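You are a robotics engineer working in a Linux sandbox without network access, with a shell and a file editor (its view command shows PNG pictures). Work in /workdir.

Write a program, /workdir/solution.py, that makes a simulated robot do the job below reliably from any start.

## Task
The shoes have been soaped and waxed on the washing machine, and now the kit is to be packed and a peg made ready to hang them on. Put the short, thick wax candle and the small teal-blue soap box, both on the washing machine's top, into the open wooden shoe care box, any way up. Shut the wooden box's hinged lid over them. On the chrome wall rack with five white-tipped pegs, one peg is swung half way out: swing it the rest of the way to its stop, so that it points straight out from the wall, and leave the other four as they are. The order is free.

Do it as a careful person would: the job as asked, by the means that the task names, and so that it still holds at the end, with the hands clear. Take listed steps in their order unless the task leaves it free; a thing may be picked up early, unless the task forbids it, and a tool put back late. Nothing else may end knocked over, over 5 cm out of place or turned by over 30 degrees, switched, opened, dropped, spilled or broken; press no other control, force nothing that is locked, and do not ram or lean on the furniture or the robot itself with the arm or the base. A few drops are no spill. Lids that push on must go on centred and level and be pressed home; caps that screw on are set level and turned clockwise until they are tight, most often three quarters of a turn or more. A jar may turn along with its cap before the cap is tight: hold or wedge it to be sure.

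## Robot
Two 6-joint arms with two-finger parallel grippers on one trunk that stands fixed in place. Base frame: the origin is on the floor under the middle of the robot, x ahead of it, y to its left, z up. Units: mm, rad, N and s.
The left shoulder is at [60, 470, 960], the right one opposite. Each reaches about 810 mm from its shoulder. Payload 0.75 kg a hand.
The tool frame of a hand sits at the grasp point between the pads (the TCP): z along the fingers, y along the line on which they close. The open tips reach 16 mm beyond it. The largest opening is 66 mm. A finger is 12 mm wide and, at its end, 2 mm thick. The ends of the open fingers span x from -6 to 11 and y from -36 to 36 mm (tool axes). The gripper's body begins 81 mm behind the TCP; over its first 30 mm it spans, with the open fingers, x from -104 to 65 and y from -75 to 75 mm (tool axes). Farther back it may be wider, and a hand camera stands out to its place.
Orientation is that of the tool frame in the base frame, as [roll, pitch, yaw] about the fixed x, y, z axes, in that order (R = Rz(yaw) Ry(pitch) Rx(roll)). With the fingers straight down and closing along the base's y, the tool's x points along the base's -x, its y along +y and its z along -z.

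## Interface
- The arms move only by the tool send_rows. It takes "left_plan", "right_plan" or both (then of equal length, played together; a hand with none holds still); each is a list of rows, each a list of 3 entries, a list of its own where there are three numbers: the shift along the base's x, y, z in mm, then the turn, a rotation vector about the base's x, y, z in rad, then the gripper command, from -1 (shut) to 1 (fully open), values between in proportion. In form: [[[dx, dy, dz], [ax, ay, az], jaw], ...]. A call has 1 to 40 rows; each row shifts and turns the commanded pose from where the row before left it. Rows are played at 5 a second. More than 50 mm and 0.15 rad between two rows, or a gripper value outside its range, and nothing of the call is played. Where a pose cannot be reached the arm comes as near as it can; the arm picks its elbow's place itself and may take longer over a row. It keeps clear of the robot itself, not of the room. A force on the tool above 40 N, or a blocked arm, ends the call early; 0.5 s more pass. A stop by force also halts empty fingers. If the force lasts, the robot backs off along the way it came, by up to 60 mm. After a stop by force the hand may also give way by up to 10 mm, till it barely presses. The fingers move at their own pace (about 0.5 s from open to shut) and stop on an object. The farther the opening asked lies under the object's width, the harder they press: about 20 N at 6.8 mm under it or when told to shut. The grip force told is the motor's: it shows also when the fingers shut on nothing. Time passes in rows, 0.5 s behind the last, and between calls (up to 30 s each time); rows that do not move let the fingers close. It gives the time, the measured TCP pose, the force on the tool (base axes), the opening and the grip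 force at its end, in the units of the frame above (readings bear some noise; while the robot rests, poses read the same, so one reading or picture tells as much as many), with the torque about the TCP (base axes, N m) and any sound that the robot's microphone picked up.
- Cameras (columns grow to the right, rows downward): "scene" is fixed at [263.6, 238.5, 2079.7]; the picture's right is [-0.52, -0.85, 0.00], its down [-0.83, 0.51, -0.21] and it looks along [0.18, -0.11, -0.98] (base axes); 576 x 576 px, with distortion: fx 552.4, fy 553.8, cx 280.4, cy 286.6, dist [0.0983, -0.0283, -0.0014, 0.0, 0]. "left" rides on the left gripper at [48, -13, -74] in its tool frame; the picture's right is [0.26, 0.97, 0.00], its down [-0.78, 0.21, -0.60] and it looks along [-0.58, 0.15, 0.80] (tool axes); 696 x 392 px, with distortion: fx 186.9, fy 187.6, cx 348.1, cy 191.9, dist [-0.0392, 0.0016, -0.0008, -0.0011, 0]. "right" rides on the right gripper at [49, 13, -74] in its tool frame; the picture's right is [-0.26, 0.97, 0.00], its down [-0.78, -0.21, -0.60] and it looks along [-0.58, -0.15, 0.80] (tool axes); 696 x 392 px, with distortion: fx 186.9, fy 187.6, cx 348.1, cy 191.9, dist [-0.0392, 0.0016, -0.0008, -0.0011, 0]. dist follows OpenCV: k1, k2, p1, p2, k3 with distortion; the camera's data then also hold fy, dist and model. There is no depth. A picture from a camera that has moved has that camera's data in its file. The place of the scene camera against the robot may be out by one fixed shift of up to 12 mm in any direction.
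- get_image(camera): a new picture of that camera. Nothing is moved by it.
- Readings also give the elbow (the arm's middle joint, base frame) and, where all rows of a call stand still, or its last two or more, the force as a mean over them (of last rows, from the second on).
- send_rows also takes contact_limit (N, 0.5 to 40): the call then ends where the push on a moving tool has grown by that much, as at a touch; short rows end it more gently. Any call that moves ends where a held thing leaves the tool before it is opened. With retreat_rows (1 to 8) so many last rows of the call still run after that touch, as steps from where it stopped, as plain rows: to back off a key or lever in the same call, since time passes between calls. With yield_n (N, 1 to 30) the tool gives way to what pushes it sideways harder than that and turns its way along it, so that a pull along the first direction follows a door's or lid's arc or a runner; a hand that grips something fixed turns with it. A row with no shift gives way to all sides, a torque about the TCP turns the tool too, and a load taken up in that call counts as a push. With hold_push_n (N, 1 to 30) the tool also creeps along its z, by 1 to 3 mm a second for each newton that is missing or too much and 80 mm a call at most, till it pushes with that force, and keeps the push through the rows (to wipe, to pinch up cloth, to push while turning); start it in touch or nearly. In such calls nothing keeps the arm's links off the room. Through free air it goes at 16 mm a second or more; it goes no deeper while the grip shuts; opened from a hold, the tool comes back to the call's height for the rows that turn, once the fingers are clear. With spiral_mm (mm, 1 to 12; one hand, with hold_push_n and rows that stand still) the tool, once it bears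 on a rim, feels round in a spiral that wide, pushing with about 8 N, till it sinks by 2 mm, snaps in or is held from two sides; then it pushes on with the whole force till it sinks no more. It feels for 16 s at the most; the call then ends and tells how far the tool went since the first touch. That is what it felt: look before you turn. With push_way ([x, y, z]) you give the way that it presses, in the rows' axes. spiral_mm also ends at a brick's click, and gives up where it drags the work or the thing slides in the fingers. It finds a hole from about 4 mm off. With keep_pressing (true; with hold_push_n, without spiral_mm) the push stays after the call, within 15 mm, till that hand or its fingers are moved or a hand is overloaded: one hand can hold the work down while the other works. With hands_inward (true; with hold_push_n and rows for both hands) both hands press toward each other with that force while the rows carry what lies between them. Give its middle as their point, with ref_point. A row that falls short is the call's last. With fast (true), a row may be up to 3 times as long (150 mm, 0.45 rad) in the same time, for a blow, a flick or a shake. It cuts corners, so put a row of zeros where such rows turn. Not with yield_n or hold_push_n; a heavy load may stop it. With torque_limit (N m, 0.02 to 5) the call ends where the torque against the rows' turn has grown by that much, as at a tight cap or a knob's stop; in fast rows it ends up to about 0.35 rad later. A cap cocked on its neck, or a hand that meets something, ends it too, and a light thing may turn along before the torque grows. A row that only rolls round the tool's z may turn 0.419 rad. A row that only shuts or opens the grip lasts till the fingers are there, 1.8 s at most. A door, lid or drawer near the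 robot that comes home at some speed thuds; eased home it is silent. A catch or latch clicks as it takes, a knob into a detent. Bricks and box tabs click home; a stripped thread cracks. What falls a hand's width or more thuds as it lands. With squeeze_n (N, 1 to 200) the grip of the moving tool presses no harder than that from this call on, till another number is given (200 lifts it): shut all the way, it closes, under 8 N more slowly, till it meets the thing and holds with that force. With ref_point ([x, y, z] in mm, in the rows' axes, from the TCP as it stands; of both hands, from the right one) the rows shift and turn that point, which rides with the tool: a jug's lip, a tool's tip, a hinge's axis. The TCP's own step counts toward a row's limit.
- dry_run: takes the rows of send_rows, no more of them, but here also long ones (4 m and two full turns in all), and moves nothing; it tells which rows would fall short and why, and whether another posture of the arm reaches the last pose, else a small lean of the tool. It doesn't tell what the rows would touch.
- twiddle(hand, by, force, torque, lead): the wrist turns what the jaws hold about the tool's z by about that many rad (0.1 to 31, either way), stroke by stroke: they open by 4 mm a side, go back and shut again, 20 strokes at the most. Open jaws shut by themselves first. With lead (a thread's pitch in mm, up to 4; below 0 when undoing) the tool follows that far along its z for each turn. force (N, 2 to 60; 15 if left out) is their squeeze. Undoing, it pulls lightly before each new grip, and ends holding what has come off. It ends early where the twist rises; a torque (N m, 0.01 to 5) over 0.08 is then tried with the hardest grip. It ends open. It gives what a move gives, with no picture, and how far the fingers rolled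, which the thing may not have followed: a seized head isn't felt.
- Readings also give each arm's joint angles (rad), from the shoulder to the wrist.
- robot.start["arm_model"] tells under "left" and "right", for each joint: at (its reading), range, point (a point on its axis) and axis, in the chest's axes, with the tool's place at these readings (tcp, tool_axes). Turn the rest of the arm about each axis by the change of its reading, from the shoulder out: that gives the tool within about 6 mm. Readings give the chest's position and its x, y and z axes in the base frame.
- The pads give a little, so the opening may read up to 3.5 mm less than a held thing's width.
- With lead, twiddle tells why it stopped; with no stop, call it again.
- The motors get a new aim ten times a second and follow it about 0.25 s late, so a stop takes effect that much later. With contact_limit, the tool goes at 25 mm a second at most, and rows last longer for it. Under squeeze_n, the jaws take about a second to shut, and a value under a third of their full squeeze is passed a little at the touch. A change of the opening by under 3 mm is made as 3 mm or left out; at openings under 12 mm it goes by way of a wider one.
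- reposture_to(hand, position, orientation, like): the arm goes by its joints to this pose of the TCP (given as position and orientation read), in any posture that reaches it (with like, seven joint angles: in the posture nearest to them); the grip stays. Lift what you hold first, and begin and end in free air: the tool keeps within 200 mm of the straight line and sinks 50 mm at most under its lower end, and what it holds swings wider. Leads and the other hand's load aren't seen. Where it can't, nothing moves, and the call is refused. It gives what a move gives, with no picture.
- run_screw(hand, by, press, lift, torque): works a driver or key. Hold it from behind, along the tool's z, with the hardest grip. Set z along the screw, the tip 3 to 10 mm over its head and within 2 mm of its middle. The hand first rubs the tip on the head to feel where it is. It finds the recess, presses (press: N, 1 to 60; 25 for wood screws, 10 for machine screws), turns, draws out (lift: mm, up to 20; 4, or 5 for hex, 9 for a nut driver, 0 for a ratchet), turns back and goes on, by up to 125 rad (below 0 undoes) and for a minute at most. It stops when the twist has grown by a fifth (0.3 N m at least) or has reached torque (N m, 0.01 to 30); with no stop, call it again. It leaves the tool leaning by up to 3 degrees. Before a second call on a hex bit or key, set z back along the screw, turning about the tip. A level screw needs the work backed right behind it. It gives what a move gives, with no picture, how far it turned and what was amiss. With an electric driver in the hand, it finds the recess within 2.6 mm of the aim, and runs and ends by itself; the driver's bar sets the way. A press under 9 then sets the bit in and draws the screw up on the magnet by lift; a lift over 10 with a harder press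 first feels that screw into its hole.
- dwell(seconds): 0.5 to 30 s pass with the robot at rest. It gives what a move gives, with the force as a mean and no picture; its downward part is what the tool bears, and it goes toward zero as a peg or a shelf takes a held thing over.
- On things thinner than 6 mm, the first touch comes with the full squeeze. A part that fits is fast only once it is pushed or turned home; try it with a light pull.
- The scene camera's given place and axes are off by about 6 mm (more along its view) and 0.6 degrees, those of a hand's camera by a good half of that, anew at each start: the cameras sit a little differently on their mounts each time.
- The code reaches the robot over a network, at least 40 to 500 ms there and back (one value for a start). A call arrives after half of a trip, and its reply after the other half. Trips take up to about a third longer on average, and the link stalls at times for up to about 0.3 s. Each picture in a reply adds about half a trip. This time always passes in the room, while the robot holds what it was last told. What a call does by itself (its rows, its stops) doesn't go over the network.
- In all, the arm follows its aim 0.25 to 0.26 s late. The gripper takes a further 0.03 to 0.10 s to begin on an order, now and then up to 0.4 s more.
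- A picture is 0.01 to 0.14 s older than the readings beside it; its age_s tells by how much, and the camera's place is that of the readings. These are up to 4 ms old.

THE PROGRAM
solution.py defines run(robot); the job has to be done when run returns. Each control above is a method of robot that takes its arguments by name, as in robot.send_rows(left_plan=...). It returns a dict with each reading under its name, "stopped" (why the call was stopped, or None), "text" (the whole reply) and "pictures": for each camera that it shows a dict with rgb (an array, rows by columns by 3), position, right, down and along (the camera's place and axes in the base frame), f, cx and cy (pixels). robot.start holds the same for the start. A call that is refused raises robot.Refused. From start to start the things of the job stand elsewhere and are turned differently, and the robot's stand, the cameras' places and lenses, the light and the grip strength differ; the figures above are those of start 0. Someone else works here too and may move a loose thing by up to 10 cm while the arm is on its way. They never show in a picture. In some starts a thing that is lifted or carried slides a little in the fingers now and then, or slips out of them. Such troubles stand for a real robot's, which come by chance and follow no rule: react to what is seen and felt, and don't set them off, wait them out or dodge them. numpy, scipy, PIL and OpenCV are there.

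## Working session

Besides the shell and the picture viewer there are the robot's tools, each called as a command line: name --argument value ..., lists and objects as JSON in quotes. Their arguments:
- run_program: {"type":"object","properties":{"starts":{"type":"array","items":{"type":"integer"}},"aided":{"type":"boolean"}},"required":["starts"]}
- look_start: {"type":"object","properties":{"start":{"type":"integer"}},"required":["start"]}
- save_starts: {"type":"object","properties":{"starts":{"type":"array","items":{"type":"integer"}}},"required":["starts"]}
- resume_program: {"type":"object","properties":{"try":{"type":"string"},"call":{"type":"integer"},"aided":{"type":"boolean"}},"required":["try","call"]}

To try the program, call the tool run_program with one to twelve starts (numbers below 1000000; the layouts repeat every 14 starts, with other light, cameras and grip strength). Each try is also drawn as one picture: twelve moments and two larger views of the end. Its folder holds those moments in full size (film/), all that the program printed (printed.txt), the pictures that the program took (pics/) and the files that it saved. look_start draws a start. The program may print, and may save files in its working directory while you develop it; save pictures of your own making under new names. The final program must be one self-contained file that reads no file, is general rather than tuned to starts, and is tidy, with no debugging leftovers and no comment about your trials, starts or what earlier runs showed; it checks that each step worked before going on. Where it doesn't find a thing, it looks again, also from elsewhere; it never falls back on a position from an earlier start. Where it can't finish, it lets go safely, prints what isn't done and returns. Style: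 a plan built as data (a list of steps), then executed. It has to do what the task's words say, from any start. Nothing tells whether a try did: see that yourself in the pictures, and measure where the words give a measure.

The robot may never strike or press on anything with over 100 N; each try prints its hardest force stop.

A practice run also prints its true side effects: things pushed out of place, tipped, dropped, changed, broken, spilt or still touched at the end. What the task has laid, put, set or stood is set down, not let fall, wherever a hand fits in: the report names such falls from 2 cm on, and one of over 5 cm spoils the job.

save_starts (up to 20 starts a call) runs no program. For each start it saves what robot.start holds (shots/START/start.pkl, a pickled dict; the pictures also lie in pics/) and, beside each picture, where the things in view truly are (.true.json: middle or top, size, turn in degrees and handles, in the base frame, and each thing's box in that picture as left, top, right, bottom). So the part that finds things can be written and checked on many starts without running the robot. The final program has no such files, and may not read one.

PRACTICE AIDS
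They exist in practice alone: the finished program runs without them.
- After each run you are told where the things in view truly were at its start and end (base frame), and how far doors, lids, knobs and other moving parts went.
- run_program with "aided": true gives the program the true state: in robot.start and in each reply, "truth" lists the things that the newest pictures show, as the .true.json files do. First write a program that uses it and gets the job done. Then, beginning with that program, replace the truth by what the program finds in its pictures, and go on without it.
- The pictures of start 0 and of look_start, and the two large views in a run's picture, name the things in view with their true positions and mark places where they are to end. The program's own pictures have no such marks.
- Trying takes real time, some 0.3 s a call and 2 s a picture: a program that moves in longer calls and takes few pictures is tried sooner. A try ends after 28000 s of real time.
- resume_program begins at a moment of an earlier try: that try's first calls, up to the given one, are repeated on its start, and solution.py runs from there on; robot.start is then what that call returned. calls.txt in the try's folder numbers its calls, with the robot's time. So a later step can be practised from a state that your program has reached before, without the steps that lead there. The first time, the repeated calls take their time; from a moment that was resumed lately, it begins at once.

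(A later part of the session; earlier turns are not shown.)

run_program --starts '[101,102,103,104,105,106,107,108,109,110,111,112]'

```text
start 101: the program ran to its end; ended at 221 s after 151 calls; force stops 0; side effects: none; picture: runs/026_start101/film.png
truly, at the start (base frame, mm): pillar candle middle [304.0, 297.0, 875.0], turned 128.0 degrees; shoe care box middle [456.0, 153.0, 910.0], turned -7.0 degrees; laundry soap box middle [506.0, 289.0, 880.0], turned -11.0 degrees; shoe care box lid middle [467.0, 247.0, 1046.0], turned to 100.0 degrees (shut 0.0, open 100.0); second towel arm middle [704.0, 6.0, 1165.0], turned to 45.0 degrees (shut 0.0, open 95.0); floor rag middle [420.0, 499.0, 862.0], its own corners [[423.0, 526.0, 853.0], [490.0, 408.0, 853.0], [287.0, 513.0, 855.0], [466.0, 619.0, 856.0]], 55% lying open; water heater knob middle [630.0, -360.0, 1230.0], turned to 0.0 degrees (shut 0.0, open 130.0); washing machine program dial middle [256.0, 385.0, 776.0], turned to 0.0 degrees (shut 0.0, open 315.0); washing machine soap drawer middle [347.0, 566.0, 770.0], slid to 0.0 (shut 0.0, open 200.0)
truly, at the end (base frame, mm): shoe care box middle [456.0, 153.0, 910.0], turned -7.0 degrees; shoe care box lid middle [456.0, 152.0, 974.0], turned to -0.0 degrees (shut 0.0, open 100.0); second towel arm middle [661.0, -113.0, 1165.0], turned to 95.0 degrees (shut 0.0, open 95.0); floor rag middle [420.0, 499.0, 862.0], its own corners [[423.0, 526.0, 853.0], [490.0, 408.0, 853.0], [287.0, 513.0, 855.0], [466.0, 619.0, 856.0]], 55% lying open; water heater knob middle [630.0, -360.0, 1230.0], turned to 0.0 degrees (shut 0.0, open 130.0); washing machine program dial middle [256.0, 385.0, 776.0], turned to 0.0 degrees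 (shut 0.0, open 315.0)
truly, parts that move: shoe care box lid turns from 0 (shut) to 100 (open) degrees: 100 at the start, -0 to 100 on the way, -0 at the end; second towel arm turns from 0 (shut) to 95 (open) degrees: 45 at the start, 45 to 95 on the way, 95 at the end; water heater knob turns from 0 (shut) to 130 (open) degrees: 0 at the start, 0 to 0 on the way, 0 at the end; washing machine program dial turns from 0 (shut) to 315 (open) degrees: 0 at the start, 0 to 0 on the way, 0 at the end; washing machine soap drawer slides from 0 (shut) to 200 (open) mm: 0 at the start, 0 to 0 on the way, 0 at the end; washing machine power button slides from 0 (shut) to 2 (open) mm: -0 at the start, -0 to -0 on the way, -0 at the end; washing machine start button slides from 0 (shut) to 2 (open) mm: -0 at the start, -0 to -0 on the way, -0 at the end; lowest towel arm turns from 0 (shut) to 95 (open) degrees: 0 at the start, 0 to 0 on the way, 0 at the end
Trouble: the candle is no longer under the hand.
All done.

start 102: the program ran to its end; ended at 185 s after 115 calls; force stops 1, the hardest at 40 N; side effects: none; picture: runs/026_start102/film.png
truly, at the start (base frame, mm): pillar candle middle [299.0, 308.0, 875.0], turned 96.0 degrees; shoe care box middle [507.0, 179.0, 910.0], turned 162.0 degrees; laundry soap box middle [398.0, 325.0, 880.0], turned 0.0 degrees; shoe care box lid middle [478.0, 89.0, 1046.0], turned to 100.0 degrees (shut 0.0, open 100.0); second towel arm middle [704.0, 6.0, 1165.0], turned to 45.0 degrees (shut 0.0, open 95.0); floor rag middle [420.0, 499.0, 862.0], its own corners [[423.0, 526.0, 853.0], [490.0, 408.0, 853.0], [287.0, 513.0, 855.0], [466.0, 619.0, 856.0]], 55% lying open; spark button middle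 [640.0, -490.0, 1230.0], slid to -0.0 (shut 0.0, open 3.0); water heater knob middle [630.0, -360.0, 1230.0], turned to 0.0 degrees (shut 0.0, open 130.0); washing machine program dial middle [256.0, 385.0, 776.0], turned to 0.0 degrees (shut 0.0, open 315.0); washing machine soap drawer middle [347.0, 566.0, 770.0], slid to 0.0 (shut 0.0, open 200.0); washing powder bag middle [668.0, 530.0, 955.0], turned -90.0 degrees
truly, at the end (base frame, mm): shoe care box middle [507.0, 179.0, 910.0], turned 162.0 degrees; shoe care box lid middle [507.0, 180.0, 974.0], turned to -0.0 degrees (shut 0.0, open 100.0); second towel arm middle [661.0, -113.0, 1165.0], turned to 95.0 degrees (shut 0.0, open 95.0); floor rag middle [420.0, 499.0, 862.0], its own corners [[423.0, 526.0, 853.0], [490.0, 408.0, 853.0], [287.0, 513.0, 855.0], [466.0, 619.0, 856.0]], 55% lying open; spark button middle [640.0, -490.0, 1230.0], slid to -0.0 (shut 0.0, open 3.0); water heater knob middle [630.0, -360.0, 1230.0], turned to 0.0 degrees (shut 0.0, open 130.0); washing machine program dial middle [256.0, 385.0, 776.0], turned to 0.0 degrees (shut 0.0, open 315.0); washing machine soap drawer middle [347.0, 566.0, 770.0], slid to 0.0 (shut 0.0, open 200.0); washing powder bag middle [668.0, 530.0, 955.0], turned -90.0 degrees
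truly, parts that move: shoe care box lid turns from 0 (shut) to 100 (open) degrees: 100 at the start, -0 to 100 on the way, -0 at the end; second towel arm turns from 0 (shut) to 95 (open) degrees: 45 at the start, 45 to 95 on the way, 95 at the end; spark button slides from 0 (shut) to 3 (open) mm: -0 at the start, -0 to -0 on the way, -0 at the end; water heater knob turns from 0 (shut) to 130 (open) degrees: 0 at the start, 0 to 0 on the way, 0 at the end; washing machine program dial turns from 0 (shut) to 315 (open) degrees: 0 at the start, 0 to 0 on the way, 0 at the end; washing machine soap drawer slides from 0 (shut) to 200 (open) mm: 0 at the start, 0 to 0 on the way, 0 at the end; washing machine power button slides from 0 (shut) to 2 (open) mm: -0 at the start, -0 to -0 on the way, -0 at the end; washing machine start button slides from 0 (shut) to 2 (open) mm: -0 at the start, -0 to -0 on the way, -0 at the end
All done.

start 103: the program ran to its end; ended at 215 s after 157 calls; force stops 0; side effects: none; picture: runs/026_start103/film.png
truly, at the start (base frame, mm): pillar candle middle [307.0, 343.0, 875.0], turned 40.0 degrees; shoe care box middle [391.0, 220.0, 910.0], turned 180.0 degrees; laundry soap box middle [444.0, 339.0, 880.0], turned 174.0 degrees; shoe care box lid middle [391.0, 125.0, 1046.0], turned to 100.0 degrees (shut 0.0, open 100.0); second towel arm middle [704.0, 56.0, 1165.0], turned to 45.0 degrees (shut 0.0, open 95.0); floor rag middle [420.0, 549.0, 862.0], its own corners [[423.0, 576.0, 853.0], [490.0, 458.0, 853.0], [287.0, 563.0, 855.0], [466.0, 669.0, 856.0]], 55% lying open; water heater knob middle [630.0, -310.0, 1230.0], turned to 0.0 degrees (shut 0.0, open 130.0); washing machine program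 dial middle [256.0, 435.0, 776.0], turned to 0.0 degrees (shut 0.0, open 315.0); washing machine soap drawer middle [347.0, 616.0, 770.0], slid to 0.0 (shut 0.0, open 200.0); washing powder bag middle [671.0, 580.0, 955.0], turned -90.0 degrees
truly, at the end (base frame, mm): shoe care box middle [391.0, 220.0, 910.0], turned 180.0 degrees; shoe care box lid middle [391.0, 221.0, 974.0], turned to -0.0 degrees (shut 0.0, open 100.0); second towel arm middle [661.0, -63.0, 1165.0], turned to 95.0 degrees (shut 0.0, open 95.0); floor rag middle [420.0, 549.0, 862.0], its own corners [[423.0, 576.0, 853.0], [490.0, 458.0, 853.0], [287.0, 563.0, 855.0], [466.0, 669.0, 856.0]], 55% lying open; water heater knob middle [630.0, -310.0, 1230.0], turned to 0.0 degrees (shut 0.0, open 130.0); washing machine program dial middle [256.0, 435.0, 776.0], turned to 0.0 degrees (shut 0.0, open 315.0); washing machine soap drawer middle [347.0, 616.0, 770.0], slid to 0.0 (shut 0.0, open 200.0)
truly, parts that move: shoe care box lid turns from 0 (shut) to 100 (open) degrees: 100 at the start, 0 to 100 on the way, -0 at the end; second towel arm turns from 0 (shut) to 95 (open) degrees: 45 at the start, 45 to 95 on the way, 95 at the end; water heater knob turns from 0 (shut) to 130 (open) degrees: 0 at the start, 0 to 0 on the way, 0 at the end; washing machine program dial turns from 0 (shut) to 315 (open) degrees: 0 at the start, 0 to 0 on the way, 0 at the end; washing machine soap drawer slides from 0 (shut) to 200 (open) mm: 0 at the start, 0 to 0 on the way, 0 at the end; washing machine start button slides from 0 (shut) to 2 (open) mm: -0 at the start, -0 to -0 on the way, -0 at the end; lowest towel arm turns from 0 (shut) to 95 (open) degrees: 0 at the start, 0 to 0 on the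 way, 0 at the end; middle towel arm turns from 0 (shut) to 95 (open) degrees: 0 at the start, 0 to 0 on the way, 0 at the end
Trouble: the candle slipped out of the fingers.
All done.

start 104: the program ran to its end; ended at 219 s after 123 calls; force stops 0; side effects: none; picture: runs/026_start104/film.png
truly, at the start (base frame, mm): pillar candle middle [279.0, 379.0, 875.0], turned -137.0 degrees; shoe care box middle [370.0, 192.0, 910.0], turned 180.0 degrees; laundry soap box middle [436.0, 337.0, 880.0], turned -74.0 degrees; shoe care box lid middle [370.0, 97.0, 1046.0], turned to 100.0 degrees (shut 0.0, open 100.0); second towel arm middle [654.0, 56.0, 1165.0], turned to 45.0 degrees (shut 0.0, open 95.0); floor rag middle [370.0, 549.0, 862.0], its own corners [[373.0, 576.0, 853.0], [440.0, 458.0, 853.0], [237.0, 563.0, 855.0], [416.0, 669.0, 856.0]], 55% lying open; washing machine program dial middle [206.0, 435.0, 776.0], turned to 0.0 degrees (shut 0.0, open 315.0); washing machine soap drawer middle [297.0, 616.0, 770.0], slid to 0.0 (shut 0.0, open 200.0); washing powder bag middle [650.0, 552.0, 955.0], turned -90.0 degrees
truly, at the end (base frame, mm): shoe care box middle [370.0, 192.0, 910.0], turned 180.0 degrees; shoe care box lid middle [370.0, 193.0, 974.0], turned to -0.0 degrees (shut 0.0, open 100.0); second towel arm middle [611.0, -63.0, 1165.0], turned to 95.0 degrees (shut 0.0, open 95.0); water heater knob middle [580.0, -310.0, 1230.0], turned to 0.0 degrees (shut 0.0, open 130.0); floor rag middle [370.0, 549.0, 862.0], its own corners [[373.0, 576.0, 853.0], [440.0, 458.0, 853.0], [237.0, 563.0, 855.0], [416.0, 669.0, 856.0]], 55% lying open; washing machine program dial middle [206.0, 435.0, 776.0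], turned to 0.0 degrees (shut 0.0, open 315.0); washing powder bag middle [650.0, 552.0, 955.0], turned -90.0 degrees; washing machine soap drawer middle [297.0, 616.0, 770.0], slid to 0.0 (shut 0.0, open 200.0)
truly, parts that move: shoe care box lid turns from 0 (shut) to 100 (open) degrees: 100 at the start, -0 to 100 on the way, -0 at the end; second towel arm turns from 0 (shut) to 95 (open) degrees: 45 at the start, 45 to 95 on the way, 95 at the end; washing machine program dial turns from 0 (shut) to 315 (open) degrees: 0 at the start, 0 to 0 on the way, 0 at the end; washing machine soap drawer slides from 0 (shut) to 200 (open) mm: 0 at the start, 0 to 0 on the way, 0 at the end; spark button slides from 0 (shut) to 3 (open) mm: -0 at the start, -0 to -0 on the way, -0 at the end; lowest towel arm turns from 0 (shut) to 95 (open) degrees: 0 at the start, 0 to 0 on the way, 0 at the end; middle towel arm turns from 0 (shut) to 95 (open) degrees: 0 at the start, 0 to 0 on the way, 0 at the end; fourth towel arm turns from 0 (shut) to 95 (open) degrees: 0 at the start, 0 to 0 on the way, 0 at the end
All done.

start 105: the program ran to its end; ended at 209 s after 138 calls; force stops 0; side effects: none; picture: runs/026_start105/film.png
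truly, at the start (base frame, mm): pillar candle middle [387.0, 312.0, 875.0], turned -107.0 degrees; shoe care box middle [420.0, 135.0, 910.0], turned -180.0 degrees; laundry soap box middle [477.0, 282.0, 880.0], turned 98.0 degrees; shoe care box lid middle [420.0, 40.0, 1046.0], turned to 100.0 degrees (shut 0.0, open 100.0); second towel arm middle [704.0, 6.0, 1165.0], turned to 45.0 degrees (shut 0.0, open 95.0); floor rag middle [420.0, 499.0, 862.0], its own corners [[423.0, 526.0, 853.0], [490.0, 408.0, 853.0], [287.0, 513.0, 855.0], [466.0, 619.0, 856.0]], 55% lying open; spark button middle [640.0, -490.0, 1230.0], slid to -0.0 (shut 0.0, open 3.0); water heater knob middle [630.0, -360.0, 1230.0], turned to 0.0 degrees (shut 0.0, open 130.0); washing machine program dial middle [256.0, 385.0, 776.0], turned to 0.0 degrees (shut 0.0, open 315.0); washing machine soap drawer middle [347.0, 566.0, 770.0], slid to 0.0 (shut 0.0, open 200.0)
truly, at the end (base frame, mm): shoe care box middle [420.0, 135.0, 910.0], turned -180.0 degrees; shoe care box lid middle [420.0, 136.0, 974.0], turned to -0.0 degrees (shut 0.0, open 100.0); second towel arm middle [661.0, -113.0, 1165.0], turned to 95.0 degrees (shut 0.0, open 95.0); floor rag middle [420.0, 499.0, 862.0], its own corners [[423.0, 526.0, 853.0], [490.0, 408.0, 853.0], [287.0, 513.0, 855.0], [466.0, 619.0, 856.0]], 55% lying open; water heater knob middle [630.0, -360.0, 1230.0], turned to 0.0 degrees (shut 0.0, open 130.0); washing machine program dial middle [256.0, 385.0, 776.0], turned to 0.0 degrees (shut 0.0, open 315.0)
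truly, parts that move: shoe care box lid turns from 0 (shut) to 100 (open) degrees: 100 at the start, -0 to 100 on the way, -0 at the end; second towel arm turns from 0 (shut) to 95 (open) degrees: 45 at the start, 45 to 95 on the way, 95 at the end; spark button slides from 0 (shut) to 3 (open) mm: -0 at the start, -0 to -0 on the way, -0 at the end; water heater knob turns from 0 (shut) to 130 (open) degrees: 0 at the start, 0 to 0 on the way, 0 at the end; washing machine program dial turns from 0 (shut) to 315 (open) degrees: 0 at the start, 0 to 0 on the way, 0 at the end; washing machine soap drawer slides from 0 (shut) to 200 (open) mm: 0 at the start, 0 to 0 on the way, 0 at the end; lowest towel arm turns from 0 (shut) to 95 (open) degrees: 0 at the start, 0 to 0 on the way, 0 at the end; middle towel arm turns from 0 (shut) to 95 (open) degrees: 0 at the start, 0 to 0 on the way, 0 at the end
All done.

start 106: the program ran to its end; ended at 263 s after 133 calls; force stops 1, the hardest at 40 N; side effects: none; picture: runs/026_start106/film.png
truly, at the start (base frame, mm): pillar candle middle [322.0, 374.0, 875.0], turned -180.0 degrees; shoe care box middle [423.0, 229.0, 910.0], turned -16.0 degrees; laundry soap box middle [410.0, 375.0, 880.0], turned 0.0 degrees; shoe care box lid middle [449.0, 320.0, 1046.0], turned to 100.0 degrees (shut 0.0, open 100.0); second towel arm middle [704.0, 56.0, 1165.0], turned to 45.0 degrees (shut 0.0, open 95.0); floor rag middle [420.0, 549.0, 862.0], its own corners [[423.0, 576.0, 853.0], [490.0, 458.0, 853.0], [287.0, 563.0, 855.0], [466.0, 669.0, 856.0]], 55% lying open; spark button middle [640.0, -440.0, 1230.0], slid to -0.0 (shut 0.0, open 3.0); water heater knob middle [630.0, -310.0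, 1230.0], turned to 0.0 degrees (shut 0.0, open 130.0); washing machine program dial middle [256.0, 435.0, 776.0], turned to 0.0 degrees (shut 0.0, open 315.0); washing machine soap drawer middle [347.0, 616.0, 770.0], slid to 0.0 (shut 0.0, open 200.0); washing machine power button middle [264.0, 280.0, 760.0], slid to -0.0 (shut 0.0, open 2.0)
truly, at the end (base frame, mm): shoe care box middle [423.0, 229.0, 910.0], turned -16.0 degrees; shoe care box lid middle [423.0, 228.0, 974.0], turned to -0.0 degrees (shut 0.0, open 100.0); second towel arm middle [661.0, -63.0, 1165.0], turned to 95.0 degrees (shut 0.0, open 95.0); floor rag middle [420.0, 549.0, 862.0], its own corners [[423.0, 576.0, 853.0], [490.0, 458.0, 853.0], [287.0, 563.0, 855.0], [466.0, 669.0, 856.0]], 55% lying open; spark button middle [640.0, -440.0, 1230.0], slid to -0.0 (shut 0.0, open 3.0); water heater knob middle [630.0, -310.0, 1230.0], turned to 0.0 degrees (shut 0.0, open 130.0); washing machine program dial middle [256.0, 435.0, 776.0], turned to 0.0 degrees (shut 0.0, open 315.0); washing machine soap drawer middle [347.0, 616.0, 770.0], slid to 0.0 (shut 0.0, open 200.0)
truly, parts that move: shoe care box lid turns from 0 (shut) to 100 (open) degrees: 100 at the start, -0 to 100 on the way, -0 at the end; second towel arm turns from 0 (shut) to 95 (open) degrees: 45 at the start, 45 to 95 on the way, 95 at the end; spark button slides from 0 (shut) to 3 (open) mm: -0 at the start, -0 to -0 on the way, -0 at the end; water heater knob turns from 0 (shut) to 130 (open) degrees: 0 at the start, 0 to 0 on the way, 0 at the end; washing machine program dial turns from 0 (shut) to 315 (open) degrees: 0 at the start, 0 to 0 on the way, 0 at the end; washing machine soap drawer slides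 from 0 (shut) to 200 (open) mm: 0 at the start, 0 to 0 on the way, 0 at the end; washing machine power button slides from 0 (shut) to 2 (open) mm: -0 at the start, -0 to -0 on the way, -0 at the end; washing machine start button slides from 0 (shut) to 2 (open) mm: -0 at the start, -0 to -0 on the way, -0 at the end
All done.

start 107: the program ran to its end; ended at 161 s after 106 calls; force stops 1, the hardest at 40 N; side effects: none; picture: runs/026_start107/film.png
truly, at the start (base frame, mm): pillar candle middle [319.0, 322.0, 875.0], turned 22.0 degrees; shoe care box middle [420.0, 186.0, 910.0], turned -180.0 degrees; laundry soap box middle [430.0, 362.0, 880.0], turned -155.0 degrees; shoe care box lid middle [420.0, 91.0, 1046.0], turned to 100.0 degrees (shut 0.0, open 100.0); second towel arm middle [704.0, 56.0, 1165.0], turned to 45.0 degrees (shut 0.0, open 95.0); floor rag middle [420.0, 549.0, 862.0], its own corners [[423.0, 576.0, 853.0], [490.0, 458.0, 853.0], [287.0, 563.0, 855.0], [466.0, 669.0, 856.0]], 55% lying open; spark button middle [640.0, -440.0, 1230.0], slid to -0.0 (shut 0.0, open 3.0); water heater knob middle [630.0, -310.0, 1230.0], turned to 0.0 degrees (shut 0.0, open 130.0); washing machine program dial middle [256.0, 435.0, 776.0], turned to 0.0 degrees (shut 0.0, open 315.0); washing machine soap drawer middle [347.0, 616.0, 770.0], slid to 0.0 (shut 0.0, open 200.0)
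truly, at the end (base frame, mm): shoe care box middle [420.0, 186.0, 910.0], turned -180.0 degrees; shoe care box lid middle [420.0, 187.0, 974.0], turned to -0.0 degrees (shut 0.0, open 100.0); second towel arm middle [661.0, -63.0, 1165.0], turned to 95.0 degrees (shut 0.0, open 95.0); spark button middle [640.0, -440.0, 1230.0], slid to -0.0 (shut 0.0, open 3.0); floor rag middle [420.0, 549.0, 862.0], its own corners [[423.0, 576.0, 853.0], [490.0, 458.0, 853.0], [287.0, 563.0, 855.0], [466.0, 669.0, 856.0]], 55% lying open; water heater knob middle [630.0, -310.0, 1230.0], turned to 0.0 degrees (shut 0.0, open 130.0); washing machine program dial middle [256.0, 435.0, 776.0], turned to 0.0 degrees (shut 0.0, open 315.0); washing machine soap drawer middle [347.0, 616.0, 770.0], slid to 0.0 (shut 0.0, open 200.0)
truly, parts that move: shoe care box lid turns from 0 (shut) to 100 (open) degrees: 100 at the start, -0 to 100 on the way, -0 at the end; second towel arm turns from 0 (shut) to 95 (open) degrees: 45 at the start, 44.9 to 95 on the way, 95 at the end; spark button slides from 0 (shut) to 3 (open) mm: -0 at the start, -0 to -0 on the way, -0 at the end; water heater knob turns from 0 (shut) to 130 (open) degrees: 0 at the start, 0 to 0 on the way, 0 at the end; washing machine program dial turns from 0 (shut) to 315 (open) degrees: 0 at the start, 0 to 0 on the way, 0 at the end; washing machine soap drawer slides from 0 (shut) to 200 (open) mm: 0 at the start, 0 to 0 on the way, 0 at the end; lowest towel arm turns from 0 (shut) to 95 (open) degrees: 0 at the start, 0 to 0 on the way, 0 at the end; middle towel arm turns from 0 (shut) to 95 (open) degrees: 0 at the start, 0 to 0 on the way, 0 at the end
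All done.

start 108: the program ran to its end; ended at 236 s after 155 calls; force stops 0; side effects: none; picture: runs/026_start108/film.png
truly, at the start (base frame, mm): pillar candle middle [324.0, 343.0, 875.0], turned 166.0 degrees; shoe care box middle [392.0, 153.0, 910.0], turned -177.0 degrees; laundry soap box middle [474.0, 282.0, 880.0], turned -13.0 degrees; shoe care box lid middle [397.0, 59.0, 1046.0], turned to 100.0 degrees (shut 0.0, open 100.0); second towel arm middle [704.0, 6.0, 1165.0], turned to 45.0 degrees (shut 0.0, open 95.0); floor rag middle [420.0, 499.0, 862.0], its own corners [[423.0, 526.0, 853.0], [490.0, 408.0, 853.0], [287.0, 513.0, 855.0], [466.0, 619.0, 856.0]], 55% lying open; spark button middle [640.0, -490.0, 1230.0], slid to -0.0 (shut 0.0, open 3.0); water heater knob middle [630.0, -360.0, 1230.0], turned to 0.0 degrees (shut 0.0, open 130.0); washing machine program dial middle [256.0, 385.0, 776.0], turned to 0.0 degrees (shut 0.0, open 315.0); washing machine soap drawer middle [347.0, 566.0, 770.0], slid to 0.0 (shut 0.0, open 200.0)
truly, at the end (base frame, mm): shoe care box middle [392.0, 153.0, 910.0], turned -177.0 degrees; shoe care box lid middle [392.0, 154.0, 974.0], turned to -0.0 degrees (shut 0.0, open 100.0); second towel arm middle [661.0, -113.0, 1165.0], turned to 95.0 degrees (shut 0.0, open 95.0); spark button middle [640.0, -490.0, 1230.0], slid to -0.0 (shut 0.0, open 3.0); floor rag middle [420.0, 499.0, 862.0], its own corners [[423.0, 526.0, 853.0], [490.0, 408.0, 853.0], [287.0, 513.0, 855.0], [466.0, 619.0, 856.0]], 55% lying open; water heater knob middle [630.0, -360.0, 1230.0], turned to 0.0 degrees (shut 0.0, open 130.0); washing machine program dial middle [256.0, 385.0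, 776.0], turned to 0.0 degrees (shut 0.0, open 315.0); washing machine soap drawer middle [347.0, 566.0, 770.0], slid to 0.0 (shut 0.0, open 200.0)
truly, parts that move: shoe care box lid turns from 0 (shut) to 100 (open) degrees: 100 at the start, -0 to 100 on the way, -0 at the end; second towel arm turns from 0 (shut) to 95 (open) degrees: 45 at the start, 45 to 95 on the way, 95 at the end; spark button slides from 0 (shut) to 3 (open) mm: -0 at the start, -0 to -0 on the way, -0 at the end; water heater knob turns from 0 (shut) to 130 (open) degrees: 0 at the start, 0 to 0 on the way, 0 at the end; washing machine program dial turns from 0 (shut) to 315 (open) degrees: 0 at the start, 0 to 0 on the way, 0 at the end; washing machine soap drawer slides from 0 (shut) to 200 (open) mm: 0 at the start, 0 to 0 on the way, 0 at the end; washing machine start button slides from 0 (shut) to 2 (open) mm: -0 at the start, -0 to -0 on the way, -0 at the end; lowest towel arm turns from 0 (shut) to 95 (open) degrees: 0 at the start, 0 to 0 on the way, 0 at the end
All done.

start 109: the program ran to its end; ended at 217 s after 113 calls; force stops 1, the hardest at 40 N; side effects: none; picture: runs/026_start109/film.png
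truly, at the start (base frame, mm): pillar candle middle [342.0, 358.0, 875.0], turned -106.0 degrees; shoe care box middle [406.0, 225.0, 910.0], turned -3.0 degrees; laundry soap box middle [477.0, 387.0, 880.0], turned -24.0 degrees; shoe care box lid middle [412.0, 319.0, 1046.0], turned to 100.0 degrees (shut 0.0, open 100.0); second towel arm middle [704.0, 56.0, 1165.0], turned to 45.0 degrees (shut 0.0, open 95.0); floor rag middle [420.0, 549.0, 862.0], its own corners [[423.0, 576.0, 853.0], [490.0, 458.0, 853.0], [287.0, 563.0, 855.0], [466.0, 669.0, 856.0]], 55% lying open; water heater knob middle [630.0, -310.0, 1230.0], turned to 0.0 degrees (shut 0.0, open 130.0); washing machine program dial middle [256.0, 435.0, 776.0], turned to 0.0 degrees (shut 0.0, open 315.0); washing machine soap drawer middle [347.0, 616.0, 770.0], slid to 0.0 (shut 0.0, open 200.0)
truly, at the end (base frame, mm): shoe care box middle [406.0, 225.0, 910.0], turned -3.0 degrees; shoe care box lid middle [406.0, 224.0, 974.0], turned to -0.0 degrees (shut 0.0, open 100.0); second towel arm middle [661.0, -63.0, 1165.0], turned to 95.0 degrees (shut 0.0, open 95.0); floor rag middle [420.0, 549.0, 862.0], its own corners [[423.0, 576.0, 853.0], [490.0, 458.0, 853.0], [287.0, 563.0, 855.0], [466.0, 669.0, 856.0]], 55% lying open; water heater knob middle [630.0, -310.0, 1230.0], turned to 0.0 degrees (shut 0.0, open 130.0); washing machine program dial middle [256.0, 435.0, 776.0], turned to 0.0 degrees (shut 0.0, open 315.0)
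truly, parts that move: shoe care box lid turns from 0 (shut) to 100 (open) degrees: 100 at the start, -0 to 100 on the way, -0 at the end; second towel arm turns from 0 (shut) to 95 (open) degrees: 45 at the start, 45 to 95 on the way, 95 at the end; water heater knob turns from 0 (shut) to 130 (open) degrees: 0 at the start, 0 to 0 on the way, 0 at the end; washing machine program dial turns from 0 (shut) to 315 (open) degrees: 0 at the start, 0 to 0 on the way, 0 at the end; washing machine soap drawer slides from 0 (shut) to 200 (open) mm: 0 at the start, 0 to 0 on the way, 0 at the end; lowest towel arm turns from 0 (shut) to 95 (open) degrees: 0 at the start, 0 to 0 on the way, 0 at the end; middle towel arm turns from 0 (shut) to 95 (open) degrees: 0 at the start, 0 to 0 on the way, 0 at the end; fourth towel arm turns from 0 (shut) to 95 (open) degrees: 0 at the start, 0 to 0 on the way, 0 at the end
All done.

start 110: the program ran to its end; ended at 167 s after 126 calls; force stops 0; side effects: none; picture: runs/026_start110/film.png
truly, at the start (base frame, mm): pillar candle middle [302.0, 402.0, 875.0], turned 97.0 degrees; shoe care box middle [397.0, 226.0, 910.0], turned -165.0 degrees; laundry soap box middle [392.0, 388.0, 880.0], turned 164.0 degrees; shoe care box lid middle [421.0, 134.0, 1046.0], turned to 100.0 degrees (shut 0.0, open 100.0); second towel arm middle [704.0, 56.0, 1165.0], turned to 45.0 degrees (shut 0.0, open 95.0); floor rag middle [420.0, 549.0, 862.0], its own corners [[423.0, 576.0, 853.0], [490.0, 458.0, 853.0], [287.0, 563.0, 855.0], [466.0, 669.0, 856.0]], 55% lying open; spark button middle [640.0, -440.0, 1230.0], slid to -0.0 (shut 0.0, open 3.0); water heater knob middle [630.0, -310.0, 1230.0], turned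 to 0.0 degrees (shut 0.0, open 130.0); washing machine program dial middle [256.0, 435.0, 776.0], turned to 0.0 degrees (shut 0.0, open 315.0); washing machine soap drawer middle [347.0, 616.0, 770.0], slid to 0.0 (shut 0.0, open 200.0); washing powder bag middle [664.0, 580.0, 955.0], turned -90.0 degrees
truly, at the end (base frame, mm): shoe care box middle [397.0, 226.0, 910.0], turned -165.0 degrees; shoe care box lid middle [397.0, 227.0, 974.0], turned to -0.0 degrees (shut 0.0, open 100.0); second towel arm middle [661.0, -63.0, 1165.0], turned to 95.0 degrees (shut 0.0, open 95.0); spark button middle [640.0, -440.0, 1230.0], slid to -0.0 (shut 0.0, open 3.0); floor rag middle [420.0, 549.0, 862.0], its own corners [[423.0, 576.0, 853.0], [490.0, 458.0, 853.0], [287.0, 563.0, 855.0], [466.0, 669.0, 856.0]], 55% lying open; water heater knob middle [630.0, -310.0, 1230.0], turned to 0.0 degrees (shut 0.0, open 130.0); washing machine program dial middle [256.0, 435.0, 776.0], turned to 0.0 degrees (shut 0.0, open 315.0)
truly, parts that move: shoe care box lid turns from 0 (shut) to 100 (open) degrees: 100 at the start, -0 to 100 on the way, -0 at the end; second towel arm turns from 0 (shut) to 95 (open) degrees: 45 at the start, 44.9 to 95 on the way, 95 at the end; spark button slides from 0 (shut) to 3 (open) mm: -0 at the start, -0 to -0 on the way, -0 at the end; water heater knob turns from 0 (shut) to 130 (open) degrees: 0 at the start, 0 to 0 on the way, 0 at the end; washing machine program dial turns from 0 (shut) to 315 (open) degrees: 0 at the start, 0 to 0 on the way, 0 at the end; washing machine soap drawer slides from 0 (shut) to 200 (open) mm: 0 at the start, 0 to 0 on the way, 0 at the end; washing machine start button slides from 0 (shut)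 to 2 (open) mm: -0 at the start, -0 to -0 on the way, -0 at the end; lowest towel arm turns from 0 (shut) to 95 (open) degrees: 0 at the start, 0 to 0 on the way, 0 at the end
All done.

start 111: the program ran to its end; ended at 219 s after 133 calls; force stops 1, the hardest at 40 N; side effects: none; picture: runs/026_start111/film.png
truly, at the start (base frame, mm): pillar candle middle [312.0, 346.0, 875.0], turned 57.0 degrees; shoe care box middle [385.0, 220.0, 910.0], turned 180.0 degrees; laundry soap box middle [428.0, 340.0, 880.0], turned 4.0 degrees; shoe care box lid middle [385.0, 125.0, 1046.0], turned to 100.0 degrees (shut 0.0, open 100.0); second towel arm middle [704.0, 56.0, 1165.0], turned to 45.0 degrees (shut 0.0, open 95.0); floor rag middle [420.0, 549.0, 862.0], its own corners [[423.0, 576.0, 853.0], [490.0, 458.0, 853.0], [287.0, 563.0, 855.0], [466.0, 669.0, 856.0]], 55% lying open; spark button middle [640.0, -440.0, 1230.0], slid to -0.0 (shut 0.0, open 3.0); water heater knob middle [630.0, -310.0, 1230.0], turned to 0.0 degrees (shut 0.0, open 130.0); washing machine program dial middle [256.0, 435.0, 776.0], turned to 0.0 degrees (shut 0.0, open 315.0); washing machine soap drawer middle [347.0, 616.0, 770.0], slid to 0.0 (shut 0.0, open 200.0); washing powder bag middle [665.0, 580.0, 955.0], turned -90.0 degrees
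truly, at the end (base frame, mm): shoe care box middle [385.0, 220.0, 910.0], turned 180.0 degrees; shoe care box lid middle [385.0, 221.0, 974.0], turned to -0.0 degrees (shut 0.0, open 100.0); second towel arm middle [661.0, -63.0, 1165.0], turned to 95.0 degrees (shut 0.0, open 95.0); spark button middle [640.0, -440.0, 1230.0], slid to -0.0 (shut 0.0, open 3.0); floor rag middle [420.0, 549.0, 862.0], its own corners [[423.0, 576.0, 853.0], [490.0, 458.0, 853.0], [287.0, 563.0, 855.0], [466.0, 669.0, 856.0]], 55% lying open; water heater knob middle [630.0, -310.0, 1230.0], turned to 0.0 degrees (shut 0.0, open 130.0); washing machine program dial middle [256.0, 435.0, 776.0], turned to 0.0 degrees (shut 0.0, open 315.0); washing machine soap drawer middle [347.0, 616.0, 770.0], slid to 0.0 (shut 0.0, open 200.0)
truly, parts that move: shoe care box lid turns from 0 (shut) to 100 (open) degrees: 100 at the start, -0 to 100 on the way, -0 at the end; second towel arm turns from 0 (shut) to 95 (open) degrees: 45 at the start, 45 to 95 on the way, 95 at the end; spark button slides from 0 (shut) to 3 (open) mm: -0 at the start, -0 to -0 on the way, -0 at the end; water heater knob turns from 0 (shut) to 130 (open) degrees: 0 at the start, 0 to 0 on the way, 0 at the end; washing machine program dial turns from 0 (shut) to 315 (open) degrees: 0 at the start, 0 to 0 on the way, 0 at the end; washing machine soap drawer slides from 0 (shut) to 200 (open) mm: 0 at the start, 0 to 0 on the way, 0 at the end; washing machine start button slides from 0 (shut) to 2 (open) mm: -0 at the start, -0 to -0 on the way, -0 at the end; lowest towel arm turns from 0 (shut) to 95 (open) degrees: 0 at the start, 0 to 0 on the way, 0 at the end
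All done.

start 112: the program ran to its end; ended at 223 s after 133 calls; force stops 1, the hardest at 40 N; side effects: none; picture: runs/026_start112/film.png
truly, at the start (base frame, mm): pillar candle middle [307.0, 389.0, 875.0], turned 138.0 degrees; shoe care box middle [444.0, 251.0, 910.0], turned 176.0 degrees; laundry soap box middle [402.0, 380.0, 880.0], turned -6.0 degrees; shoe care box lid middle [437.0, 157.0, 1046.0], turned to 100.0 degrees (shut 0.0, open 100.0); second towel arm middle [704.0, 56.0, 1165.0], turned to 45.0 degrees (shut 0.0, open 95.0); floor rag middle [420.0, 549.0, 862.0], its own corners [[423.0, 576.0, 853.0], [490.0, 458.0, 853.0], [287.0, 563.0, 855.0], [466.0, 669.0, 856.0]], 55% lying open; spark button middle [640.0, -440.0, 1230.0], slid to -0.0 (shut 0.0, open 3.0); water heater knob middle [630.0, -310.0, 1230.0], turned to 0.0 degrees (shut 0.0, open 130.0); washing machine program dial middle [256.0, 435.0, 776.0], turned to 0.0 degrees (shut 0.0, open 315.0); washing machine soap drawer middle [347.0, 616.0, 770.0], slid to 0.0 (shut 0.0, open 200.0); washing machine power button middle [264.0, 280.0, 760.0], slid to -0.0 (shut 0.0, open 2.0); washing powder bag middle [669.0, 580.0, 955.0], turned -90.0 degrees
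truly, at the end (base frame, mm): shoe care box middle [444.0, 251.0, 910.0], turned 176.0 degrees; shoe care box lid middle [444.0, 252.0, 974.0], turned to -0.0 degrees (shut 0.0, open 100.0); second towel arm middle [661.0, -63.0, 1165.0], turned to 95.0 degrees (shut 0.0, open 95.0); spark button middle [640.0, -440.0, 1230.0], slid to -0.0 (shut 0.0, open 3.0); floor rag middle [420.0, 549.0, 862.0], its own corners [[423.0, 576.0, 853.0], [490.0, 458.0, 853.0], [287.0, 563.0, 855.0], [466.0, 669.0, 856.0]], 55% lying open; water heater knob middle [630.0, -310.0, 1230.0], turned to 0.0 degrees (shut 0.0, open 130.0); washing machine program dial middle [256.0, 435.0, 776.0], turned to 0.0 degrees (shut 0.0, open 315.0); washing machine soap drawer middle [347.0, 616.0, 770.0], slid to 0.0 (shut 0.0, open 200.0)
truly, parts that move: shoe care box lid turns from 0 (shut) to 100 (open) degrees: 100 at the start, -0 to 100 on the way, -0 at the end; second towel arm turns from 0 (shut) to 95 (open) degrees: 45 at the start, 44.9 to 95 on the way, 95 at the end; spark button slides from 0 (shut) to 3 (open) mm: -0 at the start, -0 to -0 on the way, -0 at the end; water heater knob turns from 0 (shut) to 130 (open) degrees: 0 at the start, 0 to 0 on the way, 0 at the end; washing machine program dial turns from 0 (shut) to 315 (open) degrees: 0 at the start, 0 to 0 on the way, 0 at the end; washing machine soap drawer slides from 0 (shut) to 200 (open) mm: 0 at the start, 0 to 0 on the way, 0 at the end; washing machine power button slides from 0 (shut) to 2 (open) mm: -0 at the start, -0 to -0 on the way, -0 at the end; lowest towel arm turns from 0 (shut) to 95 (open) degrees: 0 at the start, 0 to 0 on the way, 0 at the end
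All done.
```

```bash
cd /workdir/runs; ls 026_start101 026_start101/film; ls 026_start101/pics | head -80 | tr '\n' ' '; echo; head -5 026_start102/calls.txt; for s in 102 106 107 109 111 112; do echo "== $s"; grep -n -i -E "stop|force" 026_start$s/calls.txt | cut -c1-200 | head; tail -1 026_start$s/calls.txt | cut -c1-120; done
```

```text
026_start101:
calls.txt
film
film.png
pics
printed.txt
solution.py

026_start101/film:
00_0s.png
01_14s.png
02_31s.png
03_52s.png
04_68s.png
05_92s.png
06_112s.png
07_131s.png
08_149s.png
09_176s.png
10_198s.png
11_221s.png
000_left.json 000_left.png 000_right.json 000_right.png 000_scene.json 000_scene.png 001_left.json 001_left.png 002_scene.json 002_scene.png 004_left.json 004_left.png 007_left.json 007_left.png 009_left.json 009_left.png 013_left.json 013_left.png 015_left.json 015_left.png 021_scene.json 021_scene.png 022_left.json 022_left.png 033_left.json 033_left.png 037_left.json 037_left.png 040_left.json 040_left.png 045_left.json 045_left.png 049_left.json 049_left.png 052_left.json 052_left.png 055_left.json 055_left.png 059_left.json 059_left.png 064_scene.json 064_scene.png 065_left.json 065_left.png 078_left.json 078_left.png 082_scene.json 082_scene.png 099_left.json 099_left.png 100_scene.json 100_scene.png 102_left.json 102_left.png 106_left.json 106_left.png 108_left.json 108_left.png 142_scene.json 142_scene.png 146_right.json 146_right.png 149_right.json 149_right.png 151_right.json 151_right.png 176_scene.json 176_scene.png 
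1 2.9 s get_image
2 3.4 s get_image
3 6.1 s send_rows
4 6.4 s get_image
5 9.1 s send_rows
== 102
115 185.1 s send_rows
== 106
133 263.0 s send_rows
== 107
106 161.2 s send_rows
== 109
113 216.6 s send_rows
== 111
133 218.4 s send_rows
== 112
133 222.8 s send_rows
```

View /workdir/runs/026_start103/film.png

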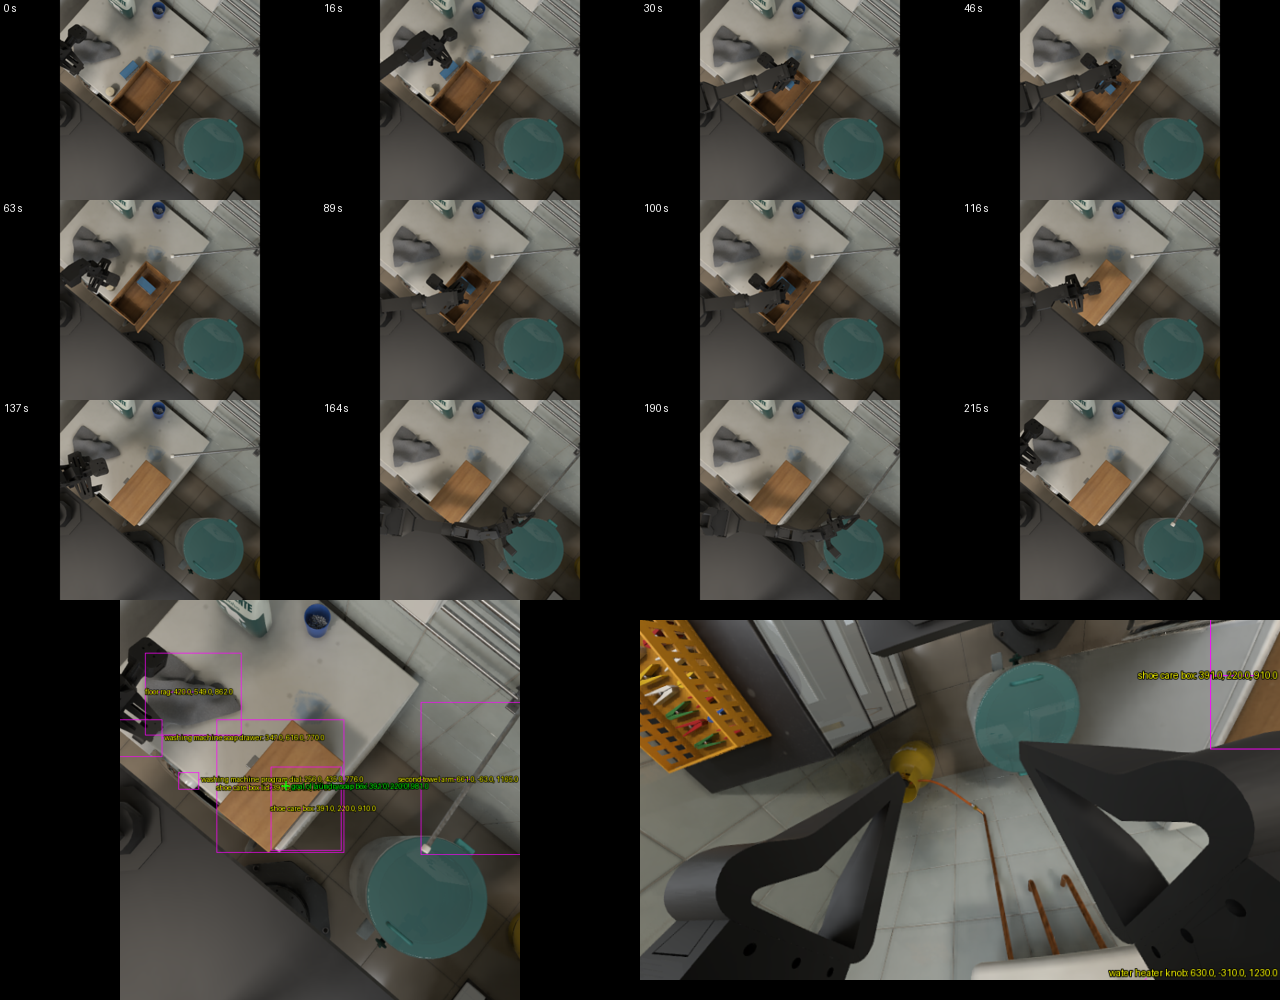

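View /workdir/runs/026_start101/film.png

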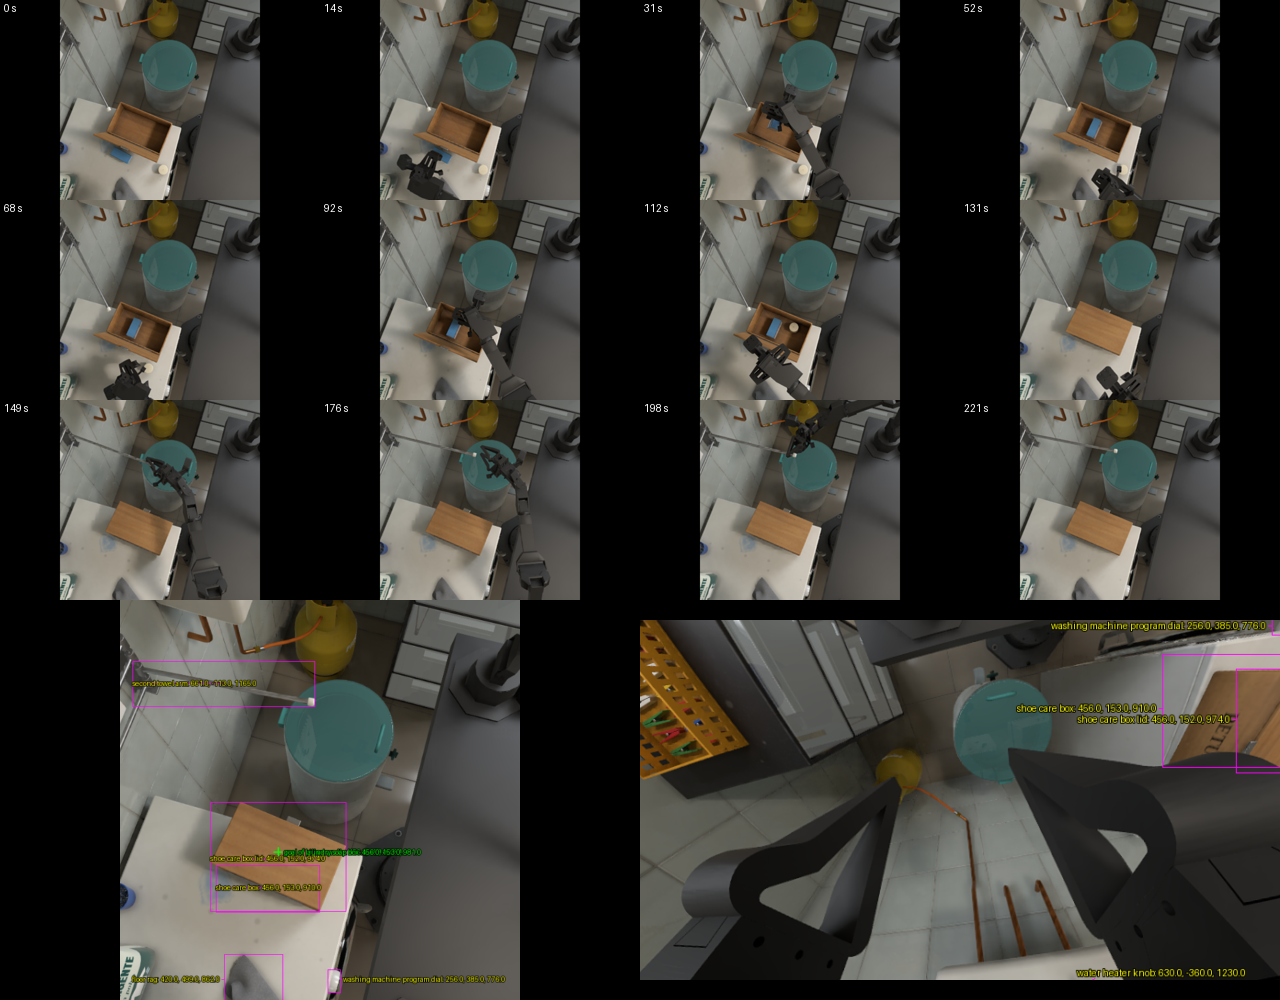

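```bash
cd /workdir/runs; cat > /tmp/m.py <<'E'
import glob,os,cv2,numpy as np,json
tiles=[]
for s in range(101,113):
    fs=sorted(glob.glob(f'026_start{s}/pics/*.png'))
    # the longest gap in numbering after the last hand picture over the open box: scene picture before the lid push
    names=[os.path.basename(f)[:-4] for f in fs]
    print(s,' '.join(n.replace('_scene','S').replace('_left','L').replace('_right','R') for n in names))
E
python3 /tmp/m.py
```

```text
101 000L 000R 000S 001L 002S 004L 007L 009L 013L 015L 021S 022L 033L 037L 040L 045L 049L 052L 055L 059L 064S 065L 078L 082S 099L 100S 102L 106L 108L 142S 146R 149R 151R 176S
102 000L 000R 000S 001L 002S 004L 007L 011L 014L 018L 023S 024L 033L 038L 041L 050L 056S 057L 072L 076S 098L 099S 101L 104L 107L 137S
103 000L 000R 000S 001L 002S 004L 006L 010L 015L 018L 024S 025L 038L 043L 046L 050L 055L 059L 061L 063L 067L 072S 073L 083L 087S 113L 114S 116L 120L 122L 152S 154L 157L 159L 181S
104 000L 000R 000S 001L 002S 004L 007L 009L 014L 019L 025S 026L 038L 042L 046L 050L 056S 057L 067L 072S 088L 089S 091L 095L 097L 149S
105 000L 000R 000S 001L 002S 004L 007L 009L 013L 016L 022S 023L 036L 040L 044L 046L 052S 053L 066L 071S 087L 088S 090L 094L 096L 134S 138R 141R 143R 163S
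106 000L 000R 000S 001L 002S 004L 007L 010L 015L 018L 024S 025L 041L 046L 049L 059L 066S 067L 079L 083S 097L 098S 100L 104L 106L 115S 117L 120L 123L 159S
107 000L 000R 000S 001L 002S 004L 007L 009L 013L 016L 022S 023L 036L 040L 044L 048L 054S 055L 062L 066S 082L 083S 085L 089L 091L 126S
108 000L 000R 000S 001L 002S 004L 007L 009L 012L 015L 021S 022L 036L 040L 044L 048L 053S 054L 067L 072S 101L 102S 104L 108L 110L 153S 156R 160R 162R 182S
109 000L 000R 000S 001L 002S 004L 007L 010L 013L 016L 022L 028S 029L 044L 050L 052L 057L 064S 065L 076L 080S 094L 095S 097L 101L 103L 137S
110 000L 000R 000S 001L 002S 004L 005S 007L 009L 012L 015L 017L 023S 024L 037L 041L 045L 048L 054S 055L 069L 073S 089L 090S 092L 096L 098L 147S
111 000L 000R 000S 001L 002S 004L 007L 011L 014L 022L 027S 028L 042L 046L 049L 054L 060S 061L 070L 074S 103L 104S 106L 110L 112L 157S
112 000L 000R 000S 001L 002S 004L 007L 011L 016L 024L 030S 031L 041L 045L 049L 053L 059S 060L 074L 078S 106L 107S 109L 113L 115L 159S
```

```bash
cd /workdir/runs; cat > /tmp/m.py <<'E'
import cv2,numpy as np
P={101:(78,82),102:(72,76),103:(83,87),104:(67,72),105:(66,71),106:(79,83),107:(62,66),108:(67,72),109:(76,80),110:(69,73),111:(70,74),112:(74,78)}
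tiles=[]
for s,(l,c) in P.items():
    a=cv2.imread(f'026_start{s}/pics/{l:03d}_left.png')[:300,170:530]
    b=cv2.imread(f'026_start{s}/pics/{c:03d}_scene.png')[140:440,140:440]
    t=np.hstack([a,b]); t=cv2.resize(t,None,fx=0.8,fy=0.8,interpolation=cv2.INTER_AREA)
    t=np.clip(t*1.35,0,255).astype(np.uint8)
    cv2.putText(t,str(s),(4,18),0,0.6,(0,255,255),2); tiles.append(t)
cv2.imwrite('/tmp/a.png',np.vstack([np.hstack(tiles[i:i+3]) for i in range(0,12,3)]))
t=[cv2.imread(f'026_start101/pics/{n:03d}_left.png') for n in (37,40,45,49)]+[cv2.imread(f'026_start103/pics/{n:03d}_left.png') for n in (43,50,55,59)]
cv2.imwrite('/tmp/b.png',cv2.resize(np.vstack([np.hstack(t[:4]),np.hstack(t[4:])]),None,fx=0.6,fy=0.6,interpolation=cv2.INTER_AREA))
E
python3 /tmp/m.py
```

```text
(no output)
```

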